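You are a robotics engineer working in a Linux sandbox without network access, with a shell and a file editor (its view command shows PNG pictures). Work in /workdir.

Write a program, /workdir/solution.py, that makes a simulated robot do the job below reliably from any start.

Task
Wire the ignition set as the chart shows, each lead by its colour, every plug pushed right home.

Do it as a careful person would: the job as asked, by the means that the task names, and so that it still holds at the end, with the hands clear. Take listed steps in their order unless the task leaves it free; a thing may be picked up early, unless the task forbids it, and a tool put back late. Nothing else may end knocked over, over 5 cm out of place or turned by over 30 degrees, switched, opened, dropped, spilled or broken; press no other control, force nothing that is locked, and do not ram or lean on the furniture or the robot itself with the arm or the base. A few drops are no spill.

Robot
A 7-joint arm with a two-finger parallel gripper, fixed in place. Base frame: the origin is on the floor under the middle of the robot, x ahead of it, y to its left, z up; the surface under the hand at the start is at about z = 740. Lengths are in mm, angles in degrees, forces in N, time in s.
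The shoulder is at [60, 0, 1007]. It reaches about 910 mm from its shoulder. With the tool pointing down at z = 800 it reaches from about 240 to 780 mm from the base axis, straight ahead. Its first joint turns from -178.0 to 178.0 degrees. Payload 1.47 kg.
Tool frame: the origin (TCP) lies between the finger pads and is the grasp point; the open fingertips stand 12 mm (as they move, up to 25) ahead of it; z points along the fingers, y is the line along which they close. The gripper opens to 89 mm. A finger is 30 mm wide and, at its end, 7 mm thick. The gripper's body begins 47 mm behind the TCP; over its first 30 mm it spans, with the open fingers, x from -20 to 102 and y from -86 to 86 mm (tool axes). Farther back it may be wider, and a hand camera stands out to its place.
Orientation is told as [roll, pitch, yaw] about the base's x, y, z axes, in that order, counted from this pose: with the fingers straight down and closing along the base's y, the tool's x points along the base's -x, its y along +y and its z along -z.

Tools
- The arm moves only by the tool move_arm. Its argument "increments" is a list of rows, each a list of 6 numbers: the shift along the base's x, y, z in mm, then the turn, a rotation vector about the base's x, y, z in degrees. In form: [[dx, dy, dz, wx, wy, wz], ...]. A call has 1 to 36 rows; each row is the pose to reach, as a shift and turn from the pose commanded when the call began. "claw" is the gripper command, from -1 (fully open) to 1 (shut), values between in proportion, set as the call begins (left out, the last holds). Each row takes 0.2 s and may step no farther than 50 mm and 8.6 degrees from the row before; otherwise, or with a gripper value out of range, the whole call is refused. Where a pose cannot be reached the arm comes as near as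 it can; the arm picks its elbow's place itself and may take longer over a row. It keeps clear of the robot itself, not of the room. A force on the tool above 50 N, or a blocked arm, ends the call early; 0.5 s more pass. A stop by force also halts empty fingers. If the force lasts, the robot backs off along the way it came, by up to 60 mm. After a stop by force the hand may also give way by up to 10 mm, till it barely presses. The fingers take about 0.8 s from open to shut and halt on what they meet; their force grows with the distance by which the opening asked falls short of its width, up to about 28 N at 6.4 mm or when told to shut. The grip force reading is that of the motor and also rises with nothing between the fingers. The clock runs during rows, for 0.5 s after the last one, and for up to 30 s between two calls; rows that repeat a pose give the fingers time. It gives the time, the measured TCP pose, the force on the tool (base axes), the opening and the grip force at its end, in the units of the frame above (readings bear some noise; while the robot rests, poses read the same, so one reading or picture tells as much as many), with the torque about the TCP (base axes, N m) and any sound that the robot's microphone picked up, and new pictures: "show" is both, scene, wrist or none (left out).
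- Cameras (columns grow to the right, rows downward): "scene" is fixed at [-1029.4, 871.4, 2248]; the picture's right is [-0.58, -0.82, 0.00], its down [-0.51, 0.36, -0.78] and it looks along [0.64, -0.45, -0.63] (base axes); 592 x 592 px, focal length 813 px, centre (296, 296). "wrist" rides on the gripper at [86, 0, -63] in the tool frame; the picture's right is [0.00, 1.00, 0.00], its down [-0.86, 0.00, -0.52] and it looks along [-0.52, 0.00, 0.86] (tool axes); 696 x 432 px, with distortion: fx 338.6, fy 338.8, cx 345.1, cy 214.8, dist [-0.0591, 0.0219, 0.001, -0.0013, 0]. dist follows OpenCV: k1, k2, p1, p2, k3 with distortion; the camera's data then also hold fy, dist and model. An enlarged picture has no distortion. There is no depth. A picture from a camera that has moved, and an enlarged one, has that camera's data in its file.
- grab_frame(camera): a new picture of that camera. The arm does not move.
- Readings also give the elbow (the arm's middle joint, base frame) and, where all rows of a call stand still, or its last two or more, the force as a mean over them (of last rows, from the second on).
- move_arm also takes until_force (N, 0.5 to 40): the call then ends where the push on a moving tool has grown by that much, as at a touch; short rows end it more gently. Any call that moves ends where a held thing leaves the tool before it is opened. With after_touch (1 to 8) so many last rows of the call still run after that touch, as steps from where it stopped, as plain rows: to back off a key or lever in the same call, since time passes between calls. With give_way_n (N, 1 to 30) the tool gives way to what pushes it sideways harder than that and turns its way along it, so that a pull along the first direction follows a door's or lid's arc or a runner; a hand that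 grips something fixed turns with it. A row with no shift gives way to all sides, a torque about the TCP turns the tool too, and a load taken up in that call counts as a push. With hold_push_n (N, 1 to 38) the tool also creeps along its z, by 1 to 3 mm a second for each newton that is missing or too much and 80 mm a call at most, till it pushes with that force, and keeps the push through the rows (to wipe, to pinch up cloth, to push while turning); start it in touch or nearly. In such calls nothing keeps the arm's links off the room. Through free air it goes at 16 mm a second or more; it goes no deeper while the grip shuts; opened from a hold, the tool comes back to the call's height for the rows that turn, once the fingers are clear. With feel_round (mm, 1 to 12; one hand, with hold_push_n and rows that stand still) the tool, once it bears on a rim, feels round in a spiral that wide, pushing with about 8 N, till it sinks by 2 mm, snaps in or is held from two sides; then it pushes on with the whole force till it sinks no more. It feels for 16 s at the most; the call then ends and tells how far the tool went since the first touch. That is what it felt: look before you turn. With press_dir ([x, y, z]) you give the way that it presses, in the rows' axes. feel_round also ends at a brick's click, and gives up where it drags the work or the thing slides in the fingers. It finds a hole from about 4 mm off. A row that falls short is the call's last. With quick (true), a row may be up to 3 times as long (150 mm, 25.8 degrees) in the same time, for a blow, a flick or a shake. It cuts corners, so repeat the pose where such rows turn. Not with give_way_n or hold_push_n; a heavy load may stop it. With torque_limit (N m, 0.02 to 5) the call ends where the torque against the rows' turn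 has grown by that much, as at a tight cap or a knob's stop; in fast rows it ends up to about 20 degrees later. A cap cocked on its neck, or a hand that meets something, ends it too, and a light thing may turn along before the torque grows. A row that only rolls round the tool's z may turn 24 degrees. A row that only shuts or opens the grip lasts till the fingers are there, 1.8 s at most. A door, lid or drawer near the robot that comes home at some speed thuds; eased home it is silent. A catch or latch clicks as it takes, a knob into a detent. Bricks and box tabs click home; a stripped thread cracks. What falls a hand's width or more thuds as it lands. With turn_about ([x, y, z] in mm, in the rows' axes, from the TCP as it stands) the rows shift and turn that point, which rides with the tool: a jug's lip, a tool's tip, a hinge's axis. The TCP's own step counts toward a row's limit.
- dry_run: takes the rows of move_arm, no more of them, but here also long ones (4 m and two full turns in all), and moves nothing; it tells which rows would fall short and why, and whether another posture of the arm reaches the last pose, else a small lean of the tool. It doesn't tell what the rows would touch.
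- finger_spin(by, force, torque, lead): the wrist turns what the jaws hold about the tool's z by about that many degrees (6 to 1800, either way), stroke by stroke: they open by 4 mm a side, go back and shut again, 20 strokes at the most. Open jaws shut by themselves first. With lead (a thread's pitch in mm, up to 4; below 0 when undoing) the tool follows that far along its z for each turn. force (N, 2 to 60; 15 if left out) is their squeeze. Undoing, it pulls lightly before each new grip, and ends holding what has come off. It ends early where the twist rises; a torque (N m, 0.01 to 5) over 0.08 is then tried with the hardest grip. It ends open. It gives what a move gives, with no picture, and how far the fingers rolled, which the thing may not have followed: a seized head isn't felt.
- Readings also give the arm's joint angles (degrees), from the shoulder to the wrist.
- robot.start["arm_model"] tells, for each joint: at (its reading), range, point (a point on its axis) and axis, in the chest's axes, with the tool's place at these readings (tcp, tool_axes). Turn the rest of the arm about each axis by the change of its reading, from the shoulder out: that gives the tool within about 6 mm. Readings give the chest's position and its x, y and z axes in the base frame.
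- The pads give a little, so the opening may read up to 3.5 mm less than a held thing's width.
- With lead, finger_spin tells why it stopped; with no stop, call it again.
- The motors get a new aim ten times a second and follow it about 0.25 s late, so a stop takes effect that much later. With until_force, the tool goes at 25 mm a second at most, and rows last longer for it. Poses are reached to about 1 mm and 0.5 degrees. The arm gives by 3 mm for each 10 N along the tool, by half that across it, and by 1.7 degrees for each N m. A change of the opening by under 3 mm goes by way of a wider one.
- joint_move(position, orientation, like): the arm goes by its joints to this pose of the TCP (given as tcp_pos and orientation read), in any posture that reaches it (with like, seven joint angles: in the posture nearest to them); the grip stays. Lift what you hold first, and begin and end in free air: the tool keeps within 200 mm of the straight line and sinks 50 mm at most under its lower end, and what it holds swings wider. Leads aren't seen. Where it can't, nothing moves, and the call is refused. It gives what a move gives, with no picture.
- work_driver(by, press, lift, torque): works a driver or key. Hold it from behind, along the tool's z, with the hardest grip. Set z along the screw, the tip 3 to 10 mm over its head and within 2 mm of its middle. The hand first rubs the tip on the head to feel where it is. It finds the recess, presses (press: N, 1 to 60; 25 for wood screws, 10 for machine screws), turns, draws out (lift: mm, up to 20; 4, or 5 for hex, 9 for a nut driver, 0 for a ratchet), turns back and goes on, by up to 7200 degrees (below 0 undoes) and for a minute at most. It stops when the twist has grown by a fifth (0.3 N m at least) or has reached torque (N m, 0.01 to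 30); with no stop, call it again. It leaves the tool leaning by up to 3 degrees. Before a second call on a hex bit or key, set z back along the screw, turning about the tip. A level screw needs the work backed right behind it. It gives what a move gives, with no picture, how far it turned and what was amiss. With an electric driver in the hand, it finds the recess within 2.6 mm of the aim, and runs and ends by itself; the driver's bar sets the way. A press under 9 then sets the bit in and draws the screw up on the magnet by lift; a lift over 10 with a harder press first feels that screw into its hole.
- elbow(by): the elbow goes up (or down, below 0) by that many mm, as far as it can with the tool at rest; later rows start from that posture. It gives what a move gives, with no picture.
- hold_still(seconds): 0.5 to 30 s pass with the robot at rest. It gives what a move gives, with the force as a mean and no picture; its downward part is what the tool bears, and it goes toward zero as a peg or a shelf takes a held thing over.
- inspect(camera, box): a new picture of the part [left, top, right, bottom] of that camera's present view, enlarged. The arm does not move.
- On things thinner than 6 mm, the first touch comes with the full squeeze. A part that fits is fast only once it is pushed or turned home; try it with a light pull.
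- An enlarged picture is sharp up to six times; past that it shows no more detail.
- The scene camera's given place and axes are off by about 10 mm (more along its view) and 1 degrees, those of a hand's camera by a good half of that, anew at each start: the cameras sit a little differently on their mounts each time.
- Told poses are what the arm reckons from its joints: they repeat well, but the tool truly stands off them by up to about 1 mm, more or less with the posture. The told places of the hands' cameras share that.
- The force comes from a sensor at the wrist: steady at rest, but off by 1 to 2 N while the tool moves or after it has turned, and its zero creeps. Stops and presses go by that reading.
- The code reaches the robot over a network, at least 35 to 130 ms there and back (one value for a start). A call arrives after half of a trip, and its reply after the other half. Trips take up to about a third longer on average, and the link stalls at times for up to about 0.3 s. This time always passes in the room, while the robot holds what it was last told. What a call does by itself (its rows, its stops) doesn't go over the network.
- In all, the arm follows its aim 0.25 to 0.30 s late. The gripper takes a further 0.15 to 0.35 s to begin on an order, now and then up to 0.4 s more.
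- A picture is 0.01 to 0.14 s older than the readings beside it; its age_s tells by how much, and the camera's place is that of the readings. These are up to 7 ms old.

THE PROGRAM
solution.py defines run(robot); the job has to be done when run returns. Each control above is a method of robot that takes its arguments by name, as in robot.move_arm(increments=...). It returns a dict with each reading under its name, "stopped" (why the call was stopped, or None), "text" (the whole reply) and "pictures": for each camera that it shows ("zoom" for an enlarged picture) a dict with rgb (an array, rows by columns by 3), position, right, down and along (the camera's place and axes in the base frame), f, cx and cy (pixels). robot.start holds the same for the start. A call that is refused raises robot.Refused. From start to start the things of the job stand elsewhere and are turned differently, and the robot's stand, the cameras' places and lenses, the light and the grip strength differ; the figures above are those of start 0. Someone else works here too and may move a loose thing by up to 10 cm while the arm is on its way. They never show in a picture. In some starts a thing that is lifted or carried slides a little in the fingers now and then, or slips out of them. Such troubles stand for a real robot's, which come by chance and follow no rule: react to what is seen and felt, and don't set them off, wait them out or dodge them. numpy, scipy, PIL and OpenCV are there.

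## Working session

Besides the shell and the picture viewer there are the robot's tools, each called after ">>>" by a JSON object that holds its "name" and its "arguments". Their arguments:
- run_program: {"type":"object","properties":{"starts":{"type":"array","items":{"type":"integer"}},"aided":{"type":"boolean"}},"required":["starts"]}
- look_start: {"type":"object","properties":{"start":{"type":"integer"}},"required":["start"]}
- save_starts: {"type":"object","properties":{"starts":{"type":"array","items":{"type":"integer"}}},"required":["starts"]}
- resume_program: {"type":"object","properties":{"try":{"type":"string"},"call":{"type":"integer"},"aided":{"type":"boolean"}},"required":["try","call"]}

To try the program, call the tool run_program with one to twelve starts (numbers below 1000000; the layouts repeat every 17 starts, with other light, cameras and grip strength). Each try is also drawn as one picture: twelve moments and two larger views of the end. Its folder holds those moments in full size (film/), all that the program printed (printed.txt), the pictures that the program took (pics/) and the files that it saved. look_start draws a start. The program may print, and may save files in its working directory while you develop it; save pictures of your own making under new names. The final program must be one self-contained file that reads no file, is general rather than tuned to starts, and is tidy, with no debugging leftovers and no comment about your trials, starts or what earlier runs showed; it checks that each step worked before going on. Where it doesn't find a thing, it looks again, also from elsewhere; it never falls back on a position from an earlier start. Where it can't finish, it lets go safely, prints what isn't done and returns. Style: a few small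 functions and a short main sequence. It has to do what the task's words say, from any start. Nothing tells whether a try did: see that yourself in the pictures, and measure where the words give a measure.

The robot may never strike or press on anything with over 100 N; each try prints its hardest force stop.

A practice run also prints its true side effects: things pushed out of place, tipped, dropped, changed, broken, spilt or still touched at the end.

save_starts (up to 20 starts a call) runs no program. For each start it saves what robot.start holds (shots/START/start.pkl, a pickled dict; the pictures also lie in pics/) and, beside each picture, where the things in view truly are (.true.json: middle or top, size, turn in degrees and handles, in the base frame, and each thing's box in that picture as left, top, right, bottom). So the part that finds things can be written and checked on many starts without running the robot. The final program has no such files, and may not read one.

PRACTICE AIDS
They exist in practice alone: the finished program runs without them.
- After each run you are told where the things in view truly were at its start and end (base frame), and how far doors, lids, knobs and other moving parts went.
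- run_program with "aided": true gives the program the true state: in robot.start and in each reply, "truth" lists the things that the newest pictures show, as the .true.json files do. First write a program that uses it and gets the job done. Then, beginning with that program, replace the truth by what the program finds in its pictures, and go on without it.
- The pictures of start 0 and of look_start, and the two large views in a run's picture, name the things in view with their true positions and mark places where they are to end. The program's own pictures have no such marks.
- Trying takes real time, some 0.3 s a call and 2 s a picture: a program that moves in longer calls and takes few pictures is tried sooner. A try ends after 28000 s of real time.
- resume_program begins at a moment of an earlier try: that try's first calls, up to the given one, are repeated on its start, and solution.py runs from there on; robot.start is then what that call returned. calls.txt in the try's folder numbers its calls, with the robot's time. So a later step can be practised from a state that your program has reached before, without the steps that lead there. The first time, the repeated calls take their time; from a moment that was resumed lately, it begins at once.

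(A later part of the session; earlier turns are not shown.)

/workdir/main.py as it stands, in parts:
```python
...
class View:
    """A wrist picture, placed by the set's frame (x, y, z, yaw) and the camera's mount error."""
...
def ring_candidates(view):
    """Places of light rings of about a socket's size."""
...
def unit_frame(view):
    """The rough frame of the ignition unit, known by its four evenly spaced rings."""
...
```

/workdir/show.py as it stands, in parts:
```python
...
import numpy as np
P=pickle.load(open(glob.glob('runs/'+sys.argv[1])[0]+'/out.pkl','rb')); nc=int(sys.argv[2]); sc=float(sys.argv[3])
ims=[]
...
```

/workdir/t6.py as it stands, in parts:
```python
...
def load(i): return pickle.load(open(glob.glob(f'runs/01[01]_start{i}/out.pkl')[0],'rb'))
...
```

```bash
cd /workdir; for s in 0 5 7 8 12 14; do echo "== $s z-off $(grep adjust runs/013_start$s/log.txt | tail -1 | sed 's/.*\] \[/[/')"; grep -E '\. (push|feel)' runs/013_start$s/log.txt | tr -d '\n' | sed 's/   \. / /g'; echo; grep 'until=4.*STOP' runs/013_start$s/log.txt | sed 's/.*-> \(\[[^]]*\]\).*/\1/' | tr '\n' ' '; echo; done; grep -v 'blob.*True' runs/013_start5/log.txt | grep -A14 -m1 'blob red' | cut -c1-200
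```

```text
== 0 z-off [394.9 -53.1 0.2 -0. 1.4 -1.4 -0.4 0.1 0.1 0.7] 0.13
 push [-0.2 1. 0.2] snap push [0.2 0.7 -0.9] snap push [0.4 1. 0. ] snap push [0.6 1. -0.2] snap push [1.3 1.2 0. ] snap push [-0.1 0.7 0.2] snap push [0.1 1.2 0.3] snap
[-43.1 248.5 765. ] [1.6 300.5 768.7] [-13.3 -270.8 765.3] [-60.5 -275.1 765.4] [38.4 302.4 765.1] [-23.1 257.9 765.2] [-36.4 240. 765.2] 
== 5 z-off [315. 383.2 1.1 45. 0.7 3.5 4.7 -0.2 -0.3 -0.3] 0.23
 push [0.4 -0. -0.4] snap push [0.8 -0.1 -0.1] snap push [1.4 0.1 -0.4] snap push [1.2 0.3 -0.3] snap push [0.8 0.2 -0.5] snap

== 7 z-off [316.5 455. 0.7 45. -0.3 0.4 7.3 0.2 0.7 0.7] 0.11
 push [0.7 0.2 0. ] snap push [0.6 -0.1 0. ] snap push [-0.4 0.3 0. ] snap push [0.1 0.2 -0.1] snap push [0.2 -0.1 0.3] snap push [1. 0.1 -0.3] snap push [-0.3 -0.1 0. ] snap
[13.3 261.3 764.5] [-11.7 -279.7 764.5] [-66.5 -277.1 764.5] [39.2 -354.8 764.4] 
== 8 z-off [457.5 241.1 -0.5 45. 2.9 8.6 1.6 -0.2 -0.1 -0.1] 0.17
 push [-8.1 0.8 12.1] None feel [2.1 1.2 0.9] snap push [1.1 0.9 0.2] snap push [0.6 0.7 0.3] snap push [-0.9 0.6 -0.2] snap push [-0.2 0.7 0.3] snap
[-34.6 408.4 765.8] [19.8 297. 766.6] [-20.4 -288.7 765.5] [-39.3 300.7 778.4] [-40.3 300.9 778.5] [-39.9 300.9 778.3] [-41.6 301.3 778.3] [-41. 301.1 778.3] [-40.4 300.9 778.5] [-40.1 300.9 778.4] [-40.3 301. 778.4] [-40.5 301.2 778.5] [-40.3 301.2 778.4] [-41.1 301.1 778.6] [-40. 300.8 778.4] [-40.5 301.8 778.5] [-40.3 301.6 778.5] [-40.9 302. 778.5] [-40.5 300.8 778.4] [-40.8 301.2 778.5] [-40.3 301.4 778.3] [-41. 301. 778.5] [-40.5 301.4 778.5] 
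== 12 z-off [457.9 312.3 -0.5 45. -2.7 2.4 6.6 -0.1 0.1 -0.3] 0.12
 push [0.4 0.6 0. ] snap push [0.5 0.8 -0.1] snap push [-1.2 -0.5 -1.4] snap push [1.9 0.8 -0.1] snap push [0.6 0.9 0. ] snap push [-0. 0.7 0.2] snap
[-31.2 223.6 765.8] 
== 14 z-off [491.8 347.8 0.2 44.9 3.8 0.6 11.5 -0.9 -0.2 -0.5] 0.14
 push [0.2 -0.1 0. ] snap push [1.2 -0.3 -0.2] snap push [0.7 -0.3 -0.3] snap push [1. -0. -0.2] snap push [-0.1 -0. -0.2] snap push [1.4 -0. -0.2] snap push [1.2 -0.2 0.1] snap
[-44.1 192.5 765.2] [-36.1 243.2 765.2] [-13.2 -270.5 765.4] [-25.3 -287. 769. ] 
   . blob red [49.2 482.9] -89 err -0.45 0.59 boot 0.87 False
   . blob red [238.7 346.3] -29 err 0.91 0.56 boot 0.33 False
   . blob red [215.2 300. ] -31 err 1.18 0.67 boot 0.34 False
137 t233 move_2 claw=-1 -> [-30.1 319.9 1009.9] y-0 t-10 F[1 -3 3] o88.8 J[107 34 -33 66 23 93 -148] 
138 t234 move_2 -> [-30.1 320. 1009.8] y-0 t-10 F[1 -3 3] o88.8 J[107 34 -33 66 23 93 -148] 
139 grab_frame #35 b[-12.2 142. 774.9] y-0 t91 b[-11.5 53.6 774.9] y-0 t91
   . blob red [48.9 483. ] -89 err -0.25 0.53 boot 0.87 False
   . blob red [238.1 346.3] -29 err 1.03 0.60 boot 0.34 False
   . blob red [214.8 299.9] -30 err 1.08 0.58 boot 0.34 False
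140 t236 move_2 claw=-1 -> [-30.1 320. 1009.8] y-0 t-10 F[1 -3 3] o88.8 J[107 34 -33 66 23 93 -148] 
141 t237 move_2 -> [-30.1 320.2 1009.8] y-0 t-10 F[1 -3 3] o88.8 J[107 34 -33 66 23 93 -148] 
142 grab_frame #36 b[-12.2 142. 774.9] y-0 t91 b[-11.5 53.6 774.9] y-0 t91
   . blob red [48.7 482.8] -88 err -0.26 0.49 boot 0.88 False
   . blob red [238.1 346.2] -29 err 1.14 0.64 boot 0.33 False
   . blob red [214.7 299.9] -30 err 1.22 0.66 boot 0.33 False
```

```bash
cd /workdir && grep -E 'draw|grab|push|feel|o(0|1|2|3|4|5|6|7|8|9)\.[0-9] .*XX|claw=1 ' runs/013_start8/log.txt | sed -n '30,75p' | sed 's/ J\[.*\]//' | cut -c1-150; echo; grep -E 'draw|grab|push|feel|claw=1 |pop|inspect' runs/013_start12/log.txt | sed -n '28,60p' | sed 's/ J\[[^]]*\]//' | cut -c1-190
```

```text
101 grab_frame #25 g[-27.3 -285.4 746.5] y-1 t90 y[29.3 -346.2 746.5] y14 t90
103 grab_frame #26 g[-27.3 -285.4 746.5] y-1 t90 y[29.3 -346.2 746.5] y14 t90
107 t181 move_4 claw=1 -> [-32.9 -286.5 766.3] y-0 t-0 F[0 0 0] o12.8 
   . push [0.6 0.7 0.3] snap
121 grab_frame #30 y[29.3 -346.2 746.5] y14 t90 y[41.3 -396.4 746.5] y14 t90
123 grab_frame #31 y[29.3 -346.2 746.5] y14 t90 y[41.3 -396.4 746.5] y14 t90
127 t212 move_4 claw=1 -> [22.7 -348.1 766.3] y14 t-0 F[0 0 0] o13.2 
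   . push [-0.9 0.6 -0.2] snap
141 grab_frame #35 y[23.6 -377.3 746.5] y-35 t90 y[-11.7 -141.2 776.5] y-0 t90
143 grab_frame #36 y[23.6 -377.3 746.5] y-35 t90 y[-11.7 -141.2 776.5] y-0 t90
147 t242 move_4 claw=1 -> [18.9 -375.8 766.6] y-34 t-0 F[0 0 0] o12.8 
   . push [-0.2 0.7 0.3] snap
161 grab_frame #40 r[-35. 302.2 746.5] y8 t90 r[-56.9 326.9 746.5] y-10 t90
163 grab_frame #41 r[-35. 302.2 746.5] y8 t90 r[-56.9 326.9 746.5] y-10 t90
172 grab_frame #42 r[-35. 302.2 746.5] y8 t90 r[-55.5 326.9 746.5] y-9 t90
174 grab_frame #43 r[-35. 302.2 746.5] y8 t90 r[-55.5 326.9 746.5] y-9 t90
183 grab_frame #44 r[-35. 302.2 746.5] y8 t90 r[-55.5 326.9 746.5] y-9 t90
185 grab_frame #45 r[-35. 302.2 746.5] y8 t90 r[-55.5 326.9 746.5] y-9 t90
194 grab_frame #46 r[-35. 302.2 746.5] y8 t90 r[-54.8 327.7 746.5] y-9 t90
196 grab_frame #47 r[-35. 302.2 746.5] y8 t90 r[-54.8 327.7 746.5] y-9 t90
205 grab_frame #48 r[-35. 302.2 746.5] y8 t90 r[-54.1 326.9 746.5] y-8 t90
207 grab_frame #49 r[-35. 302.2 746.5] y8 t90 r[-54.1 326.9 746.5] y-8 t90
216 grab_frame #50 r[-35. 302.2 746.5] y8 t90 r[-54.1 326.9 746.5] y-8 t90
218 grab_frame #51 r[-35. 302.2 746.5] y8 t90 r[-54.1 326.9 746.5] y-8 t90
227 grab_frame #52 r[-35. 302.2 746.5] y8 t90 r[-54.1 326.9 746.5] y-8 t90
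229 grab_frame #53 r[-35. 302.2 746.5] y8 t90 r[-54.1 326.9 746.5] y-8 t90
238 grab_frame #54 r[-35. 302.2 746.5] y8 t90 r[-53.4 326.2 746.5] y-8 t90
240 grab_frame #55 r[-35. 302.2 746.5] y8 t90 r[-53.4 326.2 746.5] y-8 t90
249 grab_frame #56 r[-35. 302.2 746.5] y8 t90 r[-52.7 325.5 746.5] y-8 t90
251 grab_frame #57 r[-35. 302.2 746.5] y8 t90 r[-52.7 325.5 746.5] y-8 t90
260 grab_frame #58 r[-35. 302.2 746.5] y8 t90 r[-52.7 325.5 746.5] y-8 t90
262 grab_frame #59 r[-35. 302.2 746.5] y8 t90 r[-52.7 325.5 746.5] y-8 t90
271 grab_frame #60 r[-35. 302.2 746.5] y8 t90 r[-52.7 325.5 746.5] y-8 t90
273 grab_frame #61 r[-35. 302.2 746.5] y8 t90 r[-52.7 325.5 746.5] y-8 t90
282 grab_frame #62 r[-35. 302.2 746.5] y8 t90 r[-52. 324.8 746.5] y-8 t90
284 grab_frame #63 r[-35. 302.2 746.5] y8 t90 r[-52. 324.8 746.5] y-8 t90
293 grab_frame #64 r[-35. 302.2 746.5] y8 t90 r[-52. 324.8 746.5] y-8 t90
295 grab_frame #65 r[-35. 302.2 746.5] y8 t90 r[-52. 324.8 746.5] y-8 t90
304 grab_frame #66 r[-35. 302.2 746.5] y8 t90 r[-52. 323.4 746.5] y-8 t90
306 grab_frame #67 r[-35. 302.2 746.5] y8 t90 r[-52. 323.4 746.5] y-8 t90
315 grab_frame #68 r[-35. 302.2 746.5] y8 t90 r[-52. 323.4 746.5] y-7 t90
317 grab_frame #69 r[-35. 302.2 746.5] y8 t90 r[-52. 323.4 746.5] y-7 t90
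326 grab_frame #70 r[-35. 302.2 746.5] y8 t90 r[-51.3 322.7 746.5] y-8 t90
328 grab_frame #71 r[-35. 302.2 746.5] y8 t90 r[-51.3 322.7 746.5] y-8 t90
337 grab_frame #72 r[-35. 302.2 746.5] y8 t90 r[-51.3 322.7 746.5] y-8 t90
339 grab_frame #73 r[-35. 302.2 746.5] y8 t90 r[-51.3 322.7 746.5] y-8 t90

   . draw [47.6 -296.9 743. ] -6 [-1. 0.1 0. ] 100
81 t134 move_4 claw=1 -> [48.8 -295.1 765.4] y-7 t0 F[0 2 5] o6.3 
88 grab_frame #21 g[28.2 -294.5 746.5] y-2 t90 y[106.7 -358.8 746.5] y-13 t90
90 grab_frame #22 g[28.2 -294.5 746.5] y-2 t90 y[115.9 -318.5 746.5] y-12 t90
94 t162 move_4 claw=1 -> [23.6 -295.4 765.9] y-1 t-0 F[0 0 0] o14.5 
95 inspect #23 g[28.2 -294.5 747.5] y-1 t90
100 inspect #24 g[-38.3 19.4 792.5] y0 t90
   . push [-1.2 -0.5 -1.4] snap
103 inspect #25 g[-13.6 18.7 776.5] y0 t91
108 grab_frame #26 y[-73.6 -205.4 746.5] y-90 t90 y[-8.6 -48.4 752.5] y-100 t61
111 grab_frame #27 y[-73.6 -205.4 746.5] y-90 t90 g[-13.6 18.7 776.5] y0 t92
115 t201 move_4 claw=1 -> [-73.7 -201.8 765.8] y-90 t-0 F[0 0 0] o13.2 
116 inspect #28 y[-73.6 -205.4 747.5] y-90 t90
122 inspect #29 y[-41.8 -142.5 793.5] y0 t90
   . push [1.9 0.8 -0.1] snap
125 inspect #30 y[-12.8 -141.8 776.5] y0 t90
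130 grab_frame #31 y[-12.8 -141.8 776.5] y0 t90 y[-6.5 -66.1 746.5] y-87 t90
133 grab_frame #32 y[-12.8 -141.8 776.5] y0 t90 y[-6.5 -66.1 746.5] y-87 t90
136 grab_frame #33 g[-13.6 18.7 776.5] y0 t91 b[-12.9 54.8 776.5] y0 t90
139 grab_frame #34 b[-12.9 142.5 776.5] y0 t90 b[-12.9 54.8 776.5] y0 t90
144 grab_frame #35 r[-34.9 355.3 746.5] y15 t90 r[-53.3 403.4 746.5] y20 t90
147 grab_frame #36 r[-34.9 355.3 746.5] y15 t90 r[-53.3 403.4 746.5] y20 t90
149 grab_frame #37 r[-34.9 355.3 746.5] y15 t90 r[-53.3 403.4 746.5] y20 t90
153 t264 move_4 claw=1 -> [-39.3 353.3 766.4] y15 t-0 F[0 0 0] o13.2 
154 inspect #38 r[-34.9 353.9 747.5] y15 t90
159 inspect #39 r[-40.5 181.4 792.5] y0 t90
   . push [0.6 0.9 0. ] snap
162 inspect #40 r[-12.9 182.1 776.5] y0 t90
167 grab_frame #41 r[-12.9 182.1 776.5] y0 t90 r[-53.3 400.6 746.5] y38 t90
169 grab_frame #42 r[-53.3 400.6 746.5] y38 t90 r[-12.9 182.1 776.5] y0 t90
173 t294 move_4 claw=1 -> [-56.3 396.6 765.9] y39 t0 F[0 0 0] o13.2 
174 inspect #43 r[-52.6 399.9 747.5] y39 t90
179 inspect #44 r[-40.4 -18. 792.5] y0 t90
```

```bash
cd /workdir && cat > mshow.py <<'E'
"""mshow.py ncols scale RUN:idx,idx ... -> v/a.png"""
import sys,pickle,cv2,glob
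import numpy as np
nc=int(sys.argv[1]); sc=float(sys.argv[2]); ims=[]
for a in sys.argv[3:]:
    r,ii=a.split(':'); P=pickle.load(open(glob.glob('runs/'+r.replace('_','_start'))[0]+'/out.pkl','rb'))
    for i in ii.split(','):
        im=cv2.imdecode(P[int(i)]['pic']['rgb'],1)[::-1,::-1,::-1]; im=cv2.resize(im,None,fx=sc,fy=sc,interpolation=cv2.INTER_AREA); cv2.putText(im,r+':'+i,(4,18),0,.55,(0,255,255),2); ims.append(im)
w=max(i.shape[1] for i in ims); h=max(i.shape[0] for i in ims)
W=np.zeros((h*((len(ims)+nc-1)//nc),w*nc,3),np.uint8)
for j,i in enumerate(ims): W[h*(j//nc):,w*(j%nc):][:i.shape[0],:i.shape[1]]=i
cv2.imwrite('v/a.png',W)
E
python mshow.py 3 0.75 013_12:20,22,23,26,27,32 013_8:12,13,40; grep -E 'draw|grab|inspect|claw=1 ' runs/013_start8/log.txt | sed -n '9,26p' | sed 's/ J\[.*\]//' | cut -c1-150
```

```text
20 grab_frame #8 g[103. -286.3 746.6] y-7 t90 b[101. 291.4 746.6] y-24 t90
22 grab_frame #9 b[100.1 289. 746.6] y-24 t90 r[29.6 348.7 746.6] y-18 t90
24 grab_frame #10 b[99.1 289.9 746.5] y-24 t90 r[28.3 349.3 746.5] y-18 t90
27 grab_frame #11 b[99.3 289.2 746.3] y-24 t90 r[28.6 348.7 746.3] y-18 t90
29 grab_frame #12 g[102.8 -288.2 746.5] y-7 t90 b[99.3 289.5 746.5] y-24 t90
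32 grab_frame #13 r[28.6 348.9 746.5] y-18 t90 r[42.1 397.7 746.5] y-16 t90
   . draw [-34.3 407.8 743. ] -17 [-0.7 -0.7 0. ] 135
37 t56 move_4 claw=1 -> [-34.5 408.5 765.8] y-17 t-0 F[0 0 0] o6.3 
44 grab_frame #14 r[-34.3 302.9 746.5] y7 t90 r[-55.5 322.7 746.5] y-3 t90
46 grab_frame #15 b[25.1 298.7 746.5] y11 t90 b[32.2 334. 746.5] y19 t90
51 t81 move_4 claw=1 -> [19.9 296.9 767.8] y11 t-0 F[0 0 0] o13.2 
52 inspect #16 b[24.4 298. 747.5] y11 t91
57 inspect #17 b[-42.1 142.4 791.5] y-0 t93
62 inspect #18 b[-12.4 142.4 776.5] y-0 t89
67 grab_frame #19 r[-35. 303.6 746.5] y8 t90 r[-56.9 326.9 746.5] y-10 t90
69 grab_frame #20 b[14.5 324.8 746.5] y13 t90 r[-35. 303.6 746.5] y8 t90
73 t118 move_4 claw=1 -> [9.2 323.3 766.5] y12 t0 F[0 0 0] o13.2 
74 inspect #21 b[14.5 324.8 747.5] y12 t90
```

View /workdir/v/a.png

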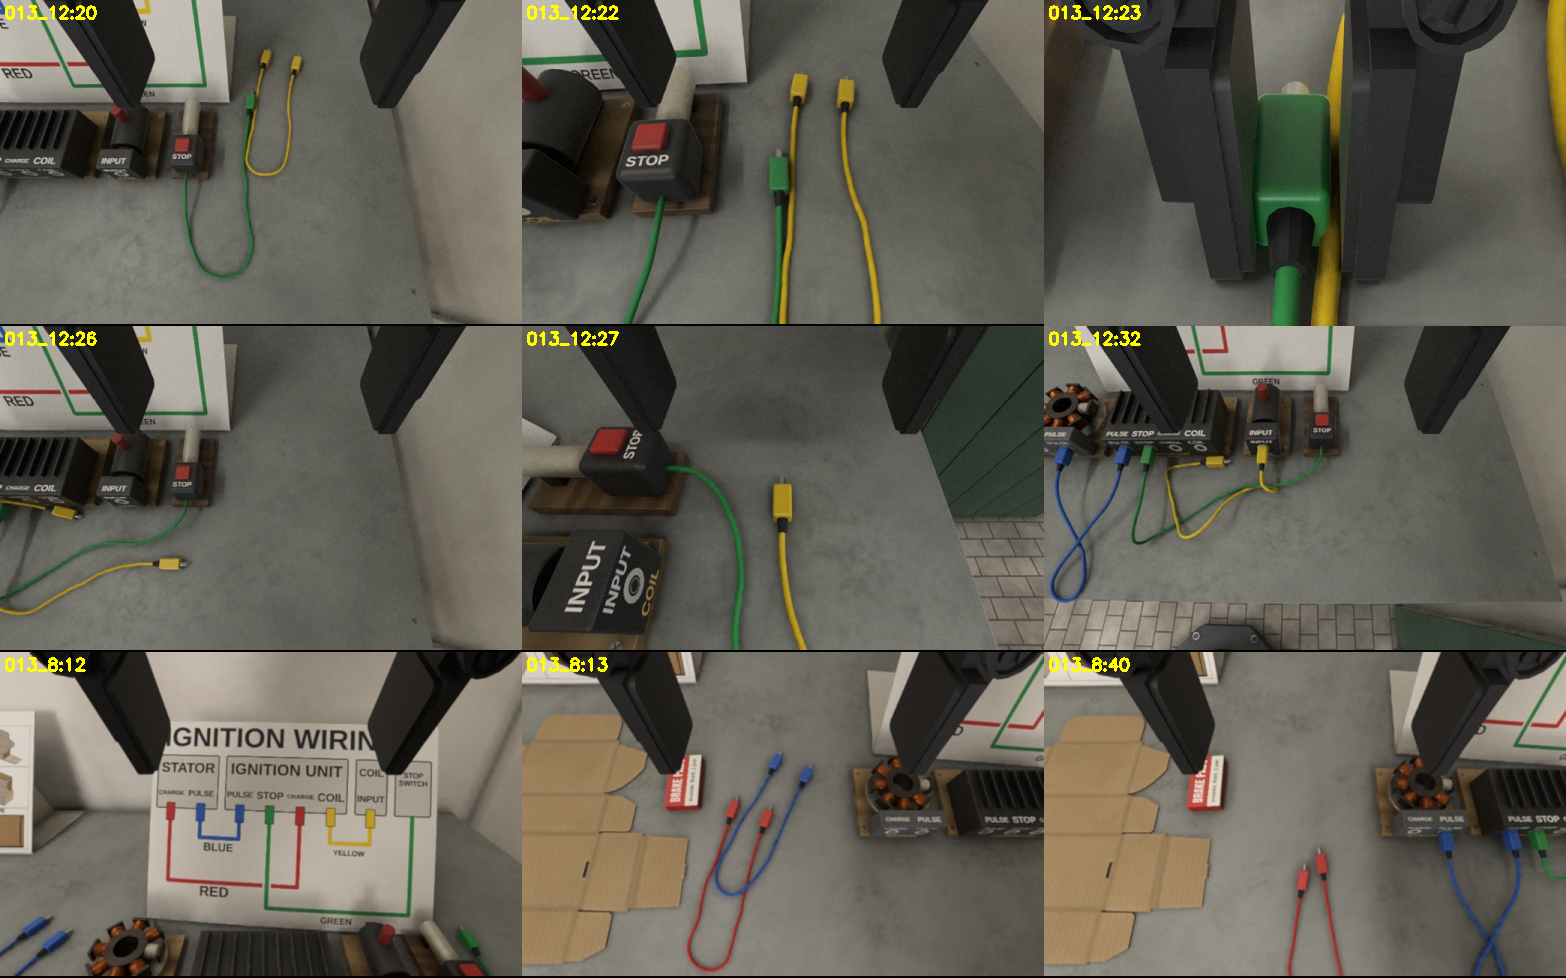

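```bash
cd /workdir
cat > dev.py <<'E'
import glob,pickle,json,sys,time
import numpy as np
np.set_printoptions(precision=1,suppress=True,linewidth=220)
LOG=[]
def log(*a): LOG.append(' '.join(f'{x:.2f}' if isinstance(x,(float,np.floating)) else str(x) for x in a))
exec(open('main.py').read())
def pics(r):
    P=pickle.load(open(glob.glob('runs/'+r.replace('_','_start'))[0]+'/out.pkl','rb'))
    for p in P: p['pic']['rgb']=cv2.imdecode(p['pic']['rgb'],1)
    return P
def vw(p):
    w=np.median(p['pic']['rgb'].reshape(-1,3),0)+1 if 'dist' in p['pic'] else p['white']
    return View(p['pic'],p['frame'],p['mount'],w)
E
python - <<'E'
exec(open('dev.py').read())
P=pics('013_8')
for p in P[:6]:
    v=vw(p); print(p['tcp'],p['angles'],np.array(ring_candidates(v))[:,:2].tolist() if 0 else [r[:2].round().tolist() for r in ring_candidates(v)],unit_frame(v))
E
python mshow.py 3 0.75 013_8:0,1,5
```

```text
[399.   -0.5 899.1] [ 0.  24.8  0.1] [[540.0, 133.0], [481.0, 193.0], [457.0, 217.0]] None
[399.2  -0.4 899.4] [ 0.  24.8  0.1] [[540.0, 132.0], [456.0, 217.0], [481.0, 192.0]] None
[399.2  -0.4 899.4] [ 0.  24.8  0.1] [[540.0, 132.0], [481.0, 192.0], [457.0, 217.0]] None
[399.2  -0.4 899.4] [ 0.  24.8  0.1] [[540.0, 132.0], [481.0, 192.0], [456.0, 217.0]] None
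[ 379.2 -116.8  899.7] [-20.2  15.1  -0.1] [] None
[380.  116.6 900.2] [20.  14.8 -0.1] [[542.0, 134.0], [482.0, 194.0], [458.0, 218.0], [433.0, 243.0], [409.0, 268.0], [349.0, 329.0]] [445.5 230.9   0.   44.6]
```

View /workdir/v/a.png

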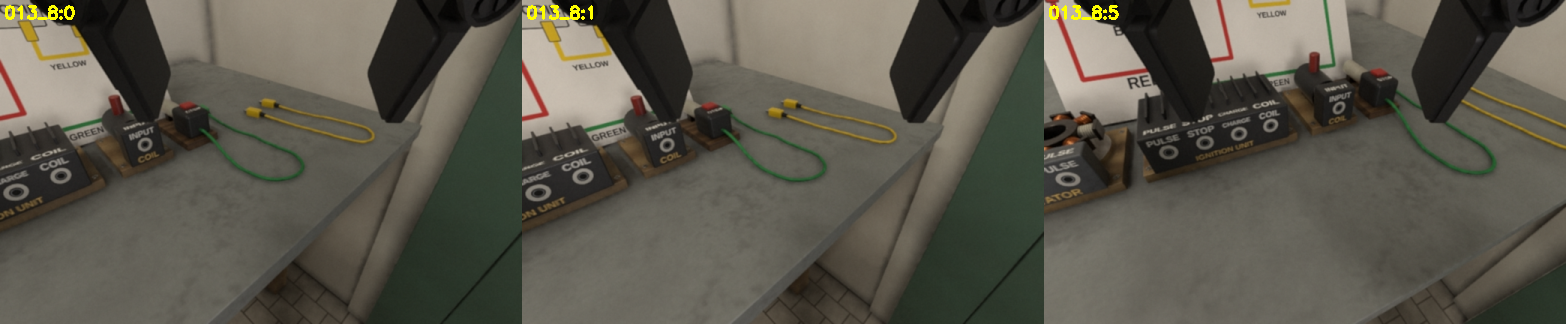

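```bash
cd /workdir && head -16 runs/013_start8/log.txt | cut -c1-250; head -12 runs/013_start8/calls.txt | cut -c1-250; grep -h STOP runs/013_start*/log.txt | sed 's/.*STOP//; s/row [0-9]*/row N/' | cut -c1-72 | sort | uniq -c
```

```text
1 t1 move_2 claw=-1 -> [400.9 -54.2 1099.8] y0 t-0 F[0 0 0] o88.8 J[-88 -50 47 117 35 101 134] 
2 t2 move_5 -> [400.2 0.1 1061. ] y0 t25 F[0 0 0] o88.8 J[-71 -74 38 144 57 86 132] 
3 t4 move_6 -> [399. -0.5 899.1] y0 t25 F[0 0 0] o88.8 J[-64 -79 63 163 81 71 127] 
4 grab_frame #0 y[723. 17. 746.] y59 t90 g[734. 110. 746.] y38 t90
5 t5 move_7 -> [399.2 -0.4 899.4] y0 t25 F[0 0 0] o88.8 J[-64 -79 63 163 81 71 127] {'out of reach, approached as far as the arm can': "row 1 (row 1: the arm would meet the robot's body; short by 37.0 mm and 6.0 degrees)"}
6 grab_frame #1 y[723. 17. 746.] y59 t90 g[734. 110. 746.] y38 t90
7 t6 move_7 -> [399.2 -0.4 899.4] y0 t25 F[0 0 0] o88.8 J[-64 -79 63 163 81 71 127] {'out of reach, approached as far as the arm can': "row 1 (row 1: the arm would meet the robot's body; short by 39.0 mm and 7.0 degrees)"}
8 grab_frame #2 y[723. 17. 746.] y59 t90 g[734. 110. 746.] y38 t90
9 t7 move_10 -> [399.2 -0.4 899.4] y0 t25 F[0 0 0] o88.8 J[-64 -79 63 163 81 71 127] {'out of reach, approached as far as the arm can': "row 1 (row 1: the arm would meet the robot's body; short by 38.0 mm and 7.0 degrees)"}
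10 grab_frame #3 y[723. 17. 746.] y59 t90 g[734. 110. 746.] y38 t90
11 t8 move_4 -> [379.2 -116.8 899.7] y-20 t15 F[0 0 0] o88.8 J[-89 -70 63 156 69 72 131] 
12 grab_frame #4 y[723. 17. 746.] y59 t90 y[767. -10. 746.] y59 t90
13 t10 move_7 -> [380. 116.6 900.2] y20 t15 F[0 0 0] o88.8 J[-58 -86 64 154 76 89 126] 
14 grab_frame #5 g[734. 110. 746.] y38 t90 y[723. 17. 746.] y59 t90
   . adjust [6] [450.1 235. -0.3 45. -0. 2.2 -5. -0.2 -0.1 -0.1] 0.06
15 t12 move_5 -> [-25.3 -100.5 879.7] y-25 t0 F[0 0 0] o88.8 J[-88 -76 79 119 72 92 131] 
1 1.0 s move_arm
2 2.5 s move_arm
3 4.3 s move_arm
4 4.3 s grab_frame
5 5.2 s move_arm
6 5.2 s grab_frame
7 6.0 s move_arm
8 6.1 s grab_frame
9 6.9 s move_arm
10 7.0 s grab_frame
11 8.4 s move_arm
12 8.4 s grab_frame
      1  stopped in row N: it sank and bears again, or is held from two sides; {
     56  stopped in row N: the force on the tool changed by as much as was ask {
     20  stopped in row N: the force on the tool changed by as much as was aske 
```

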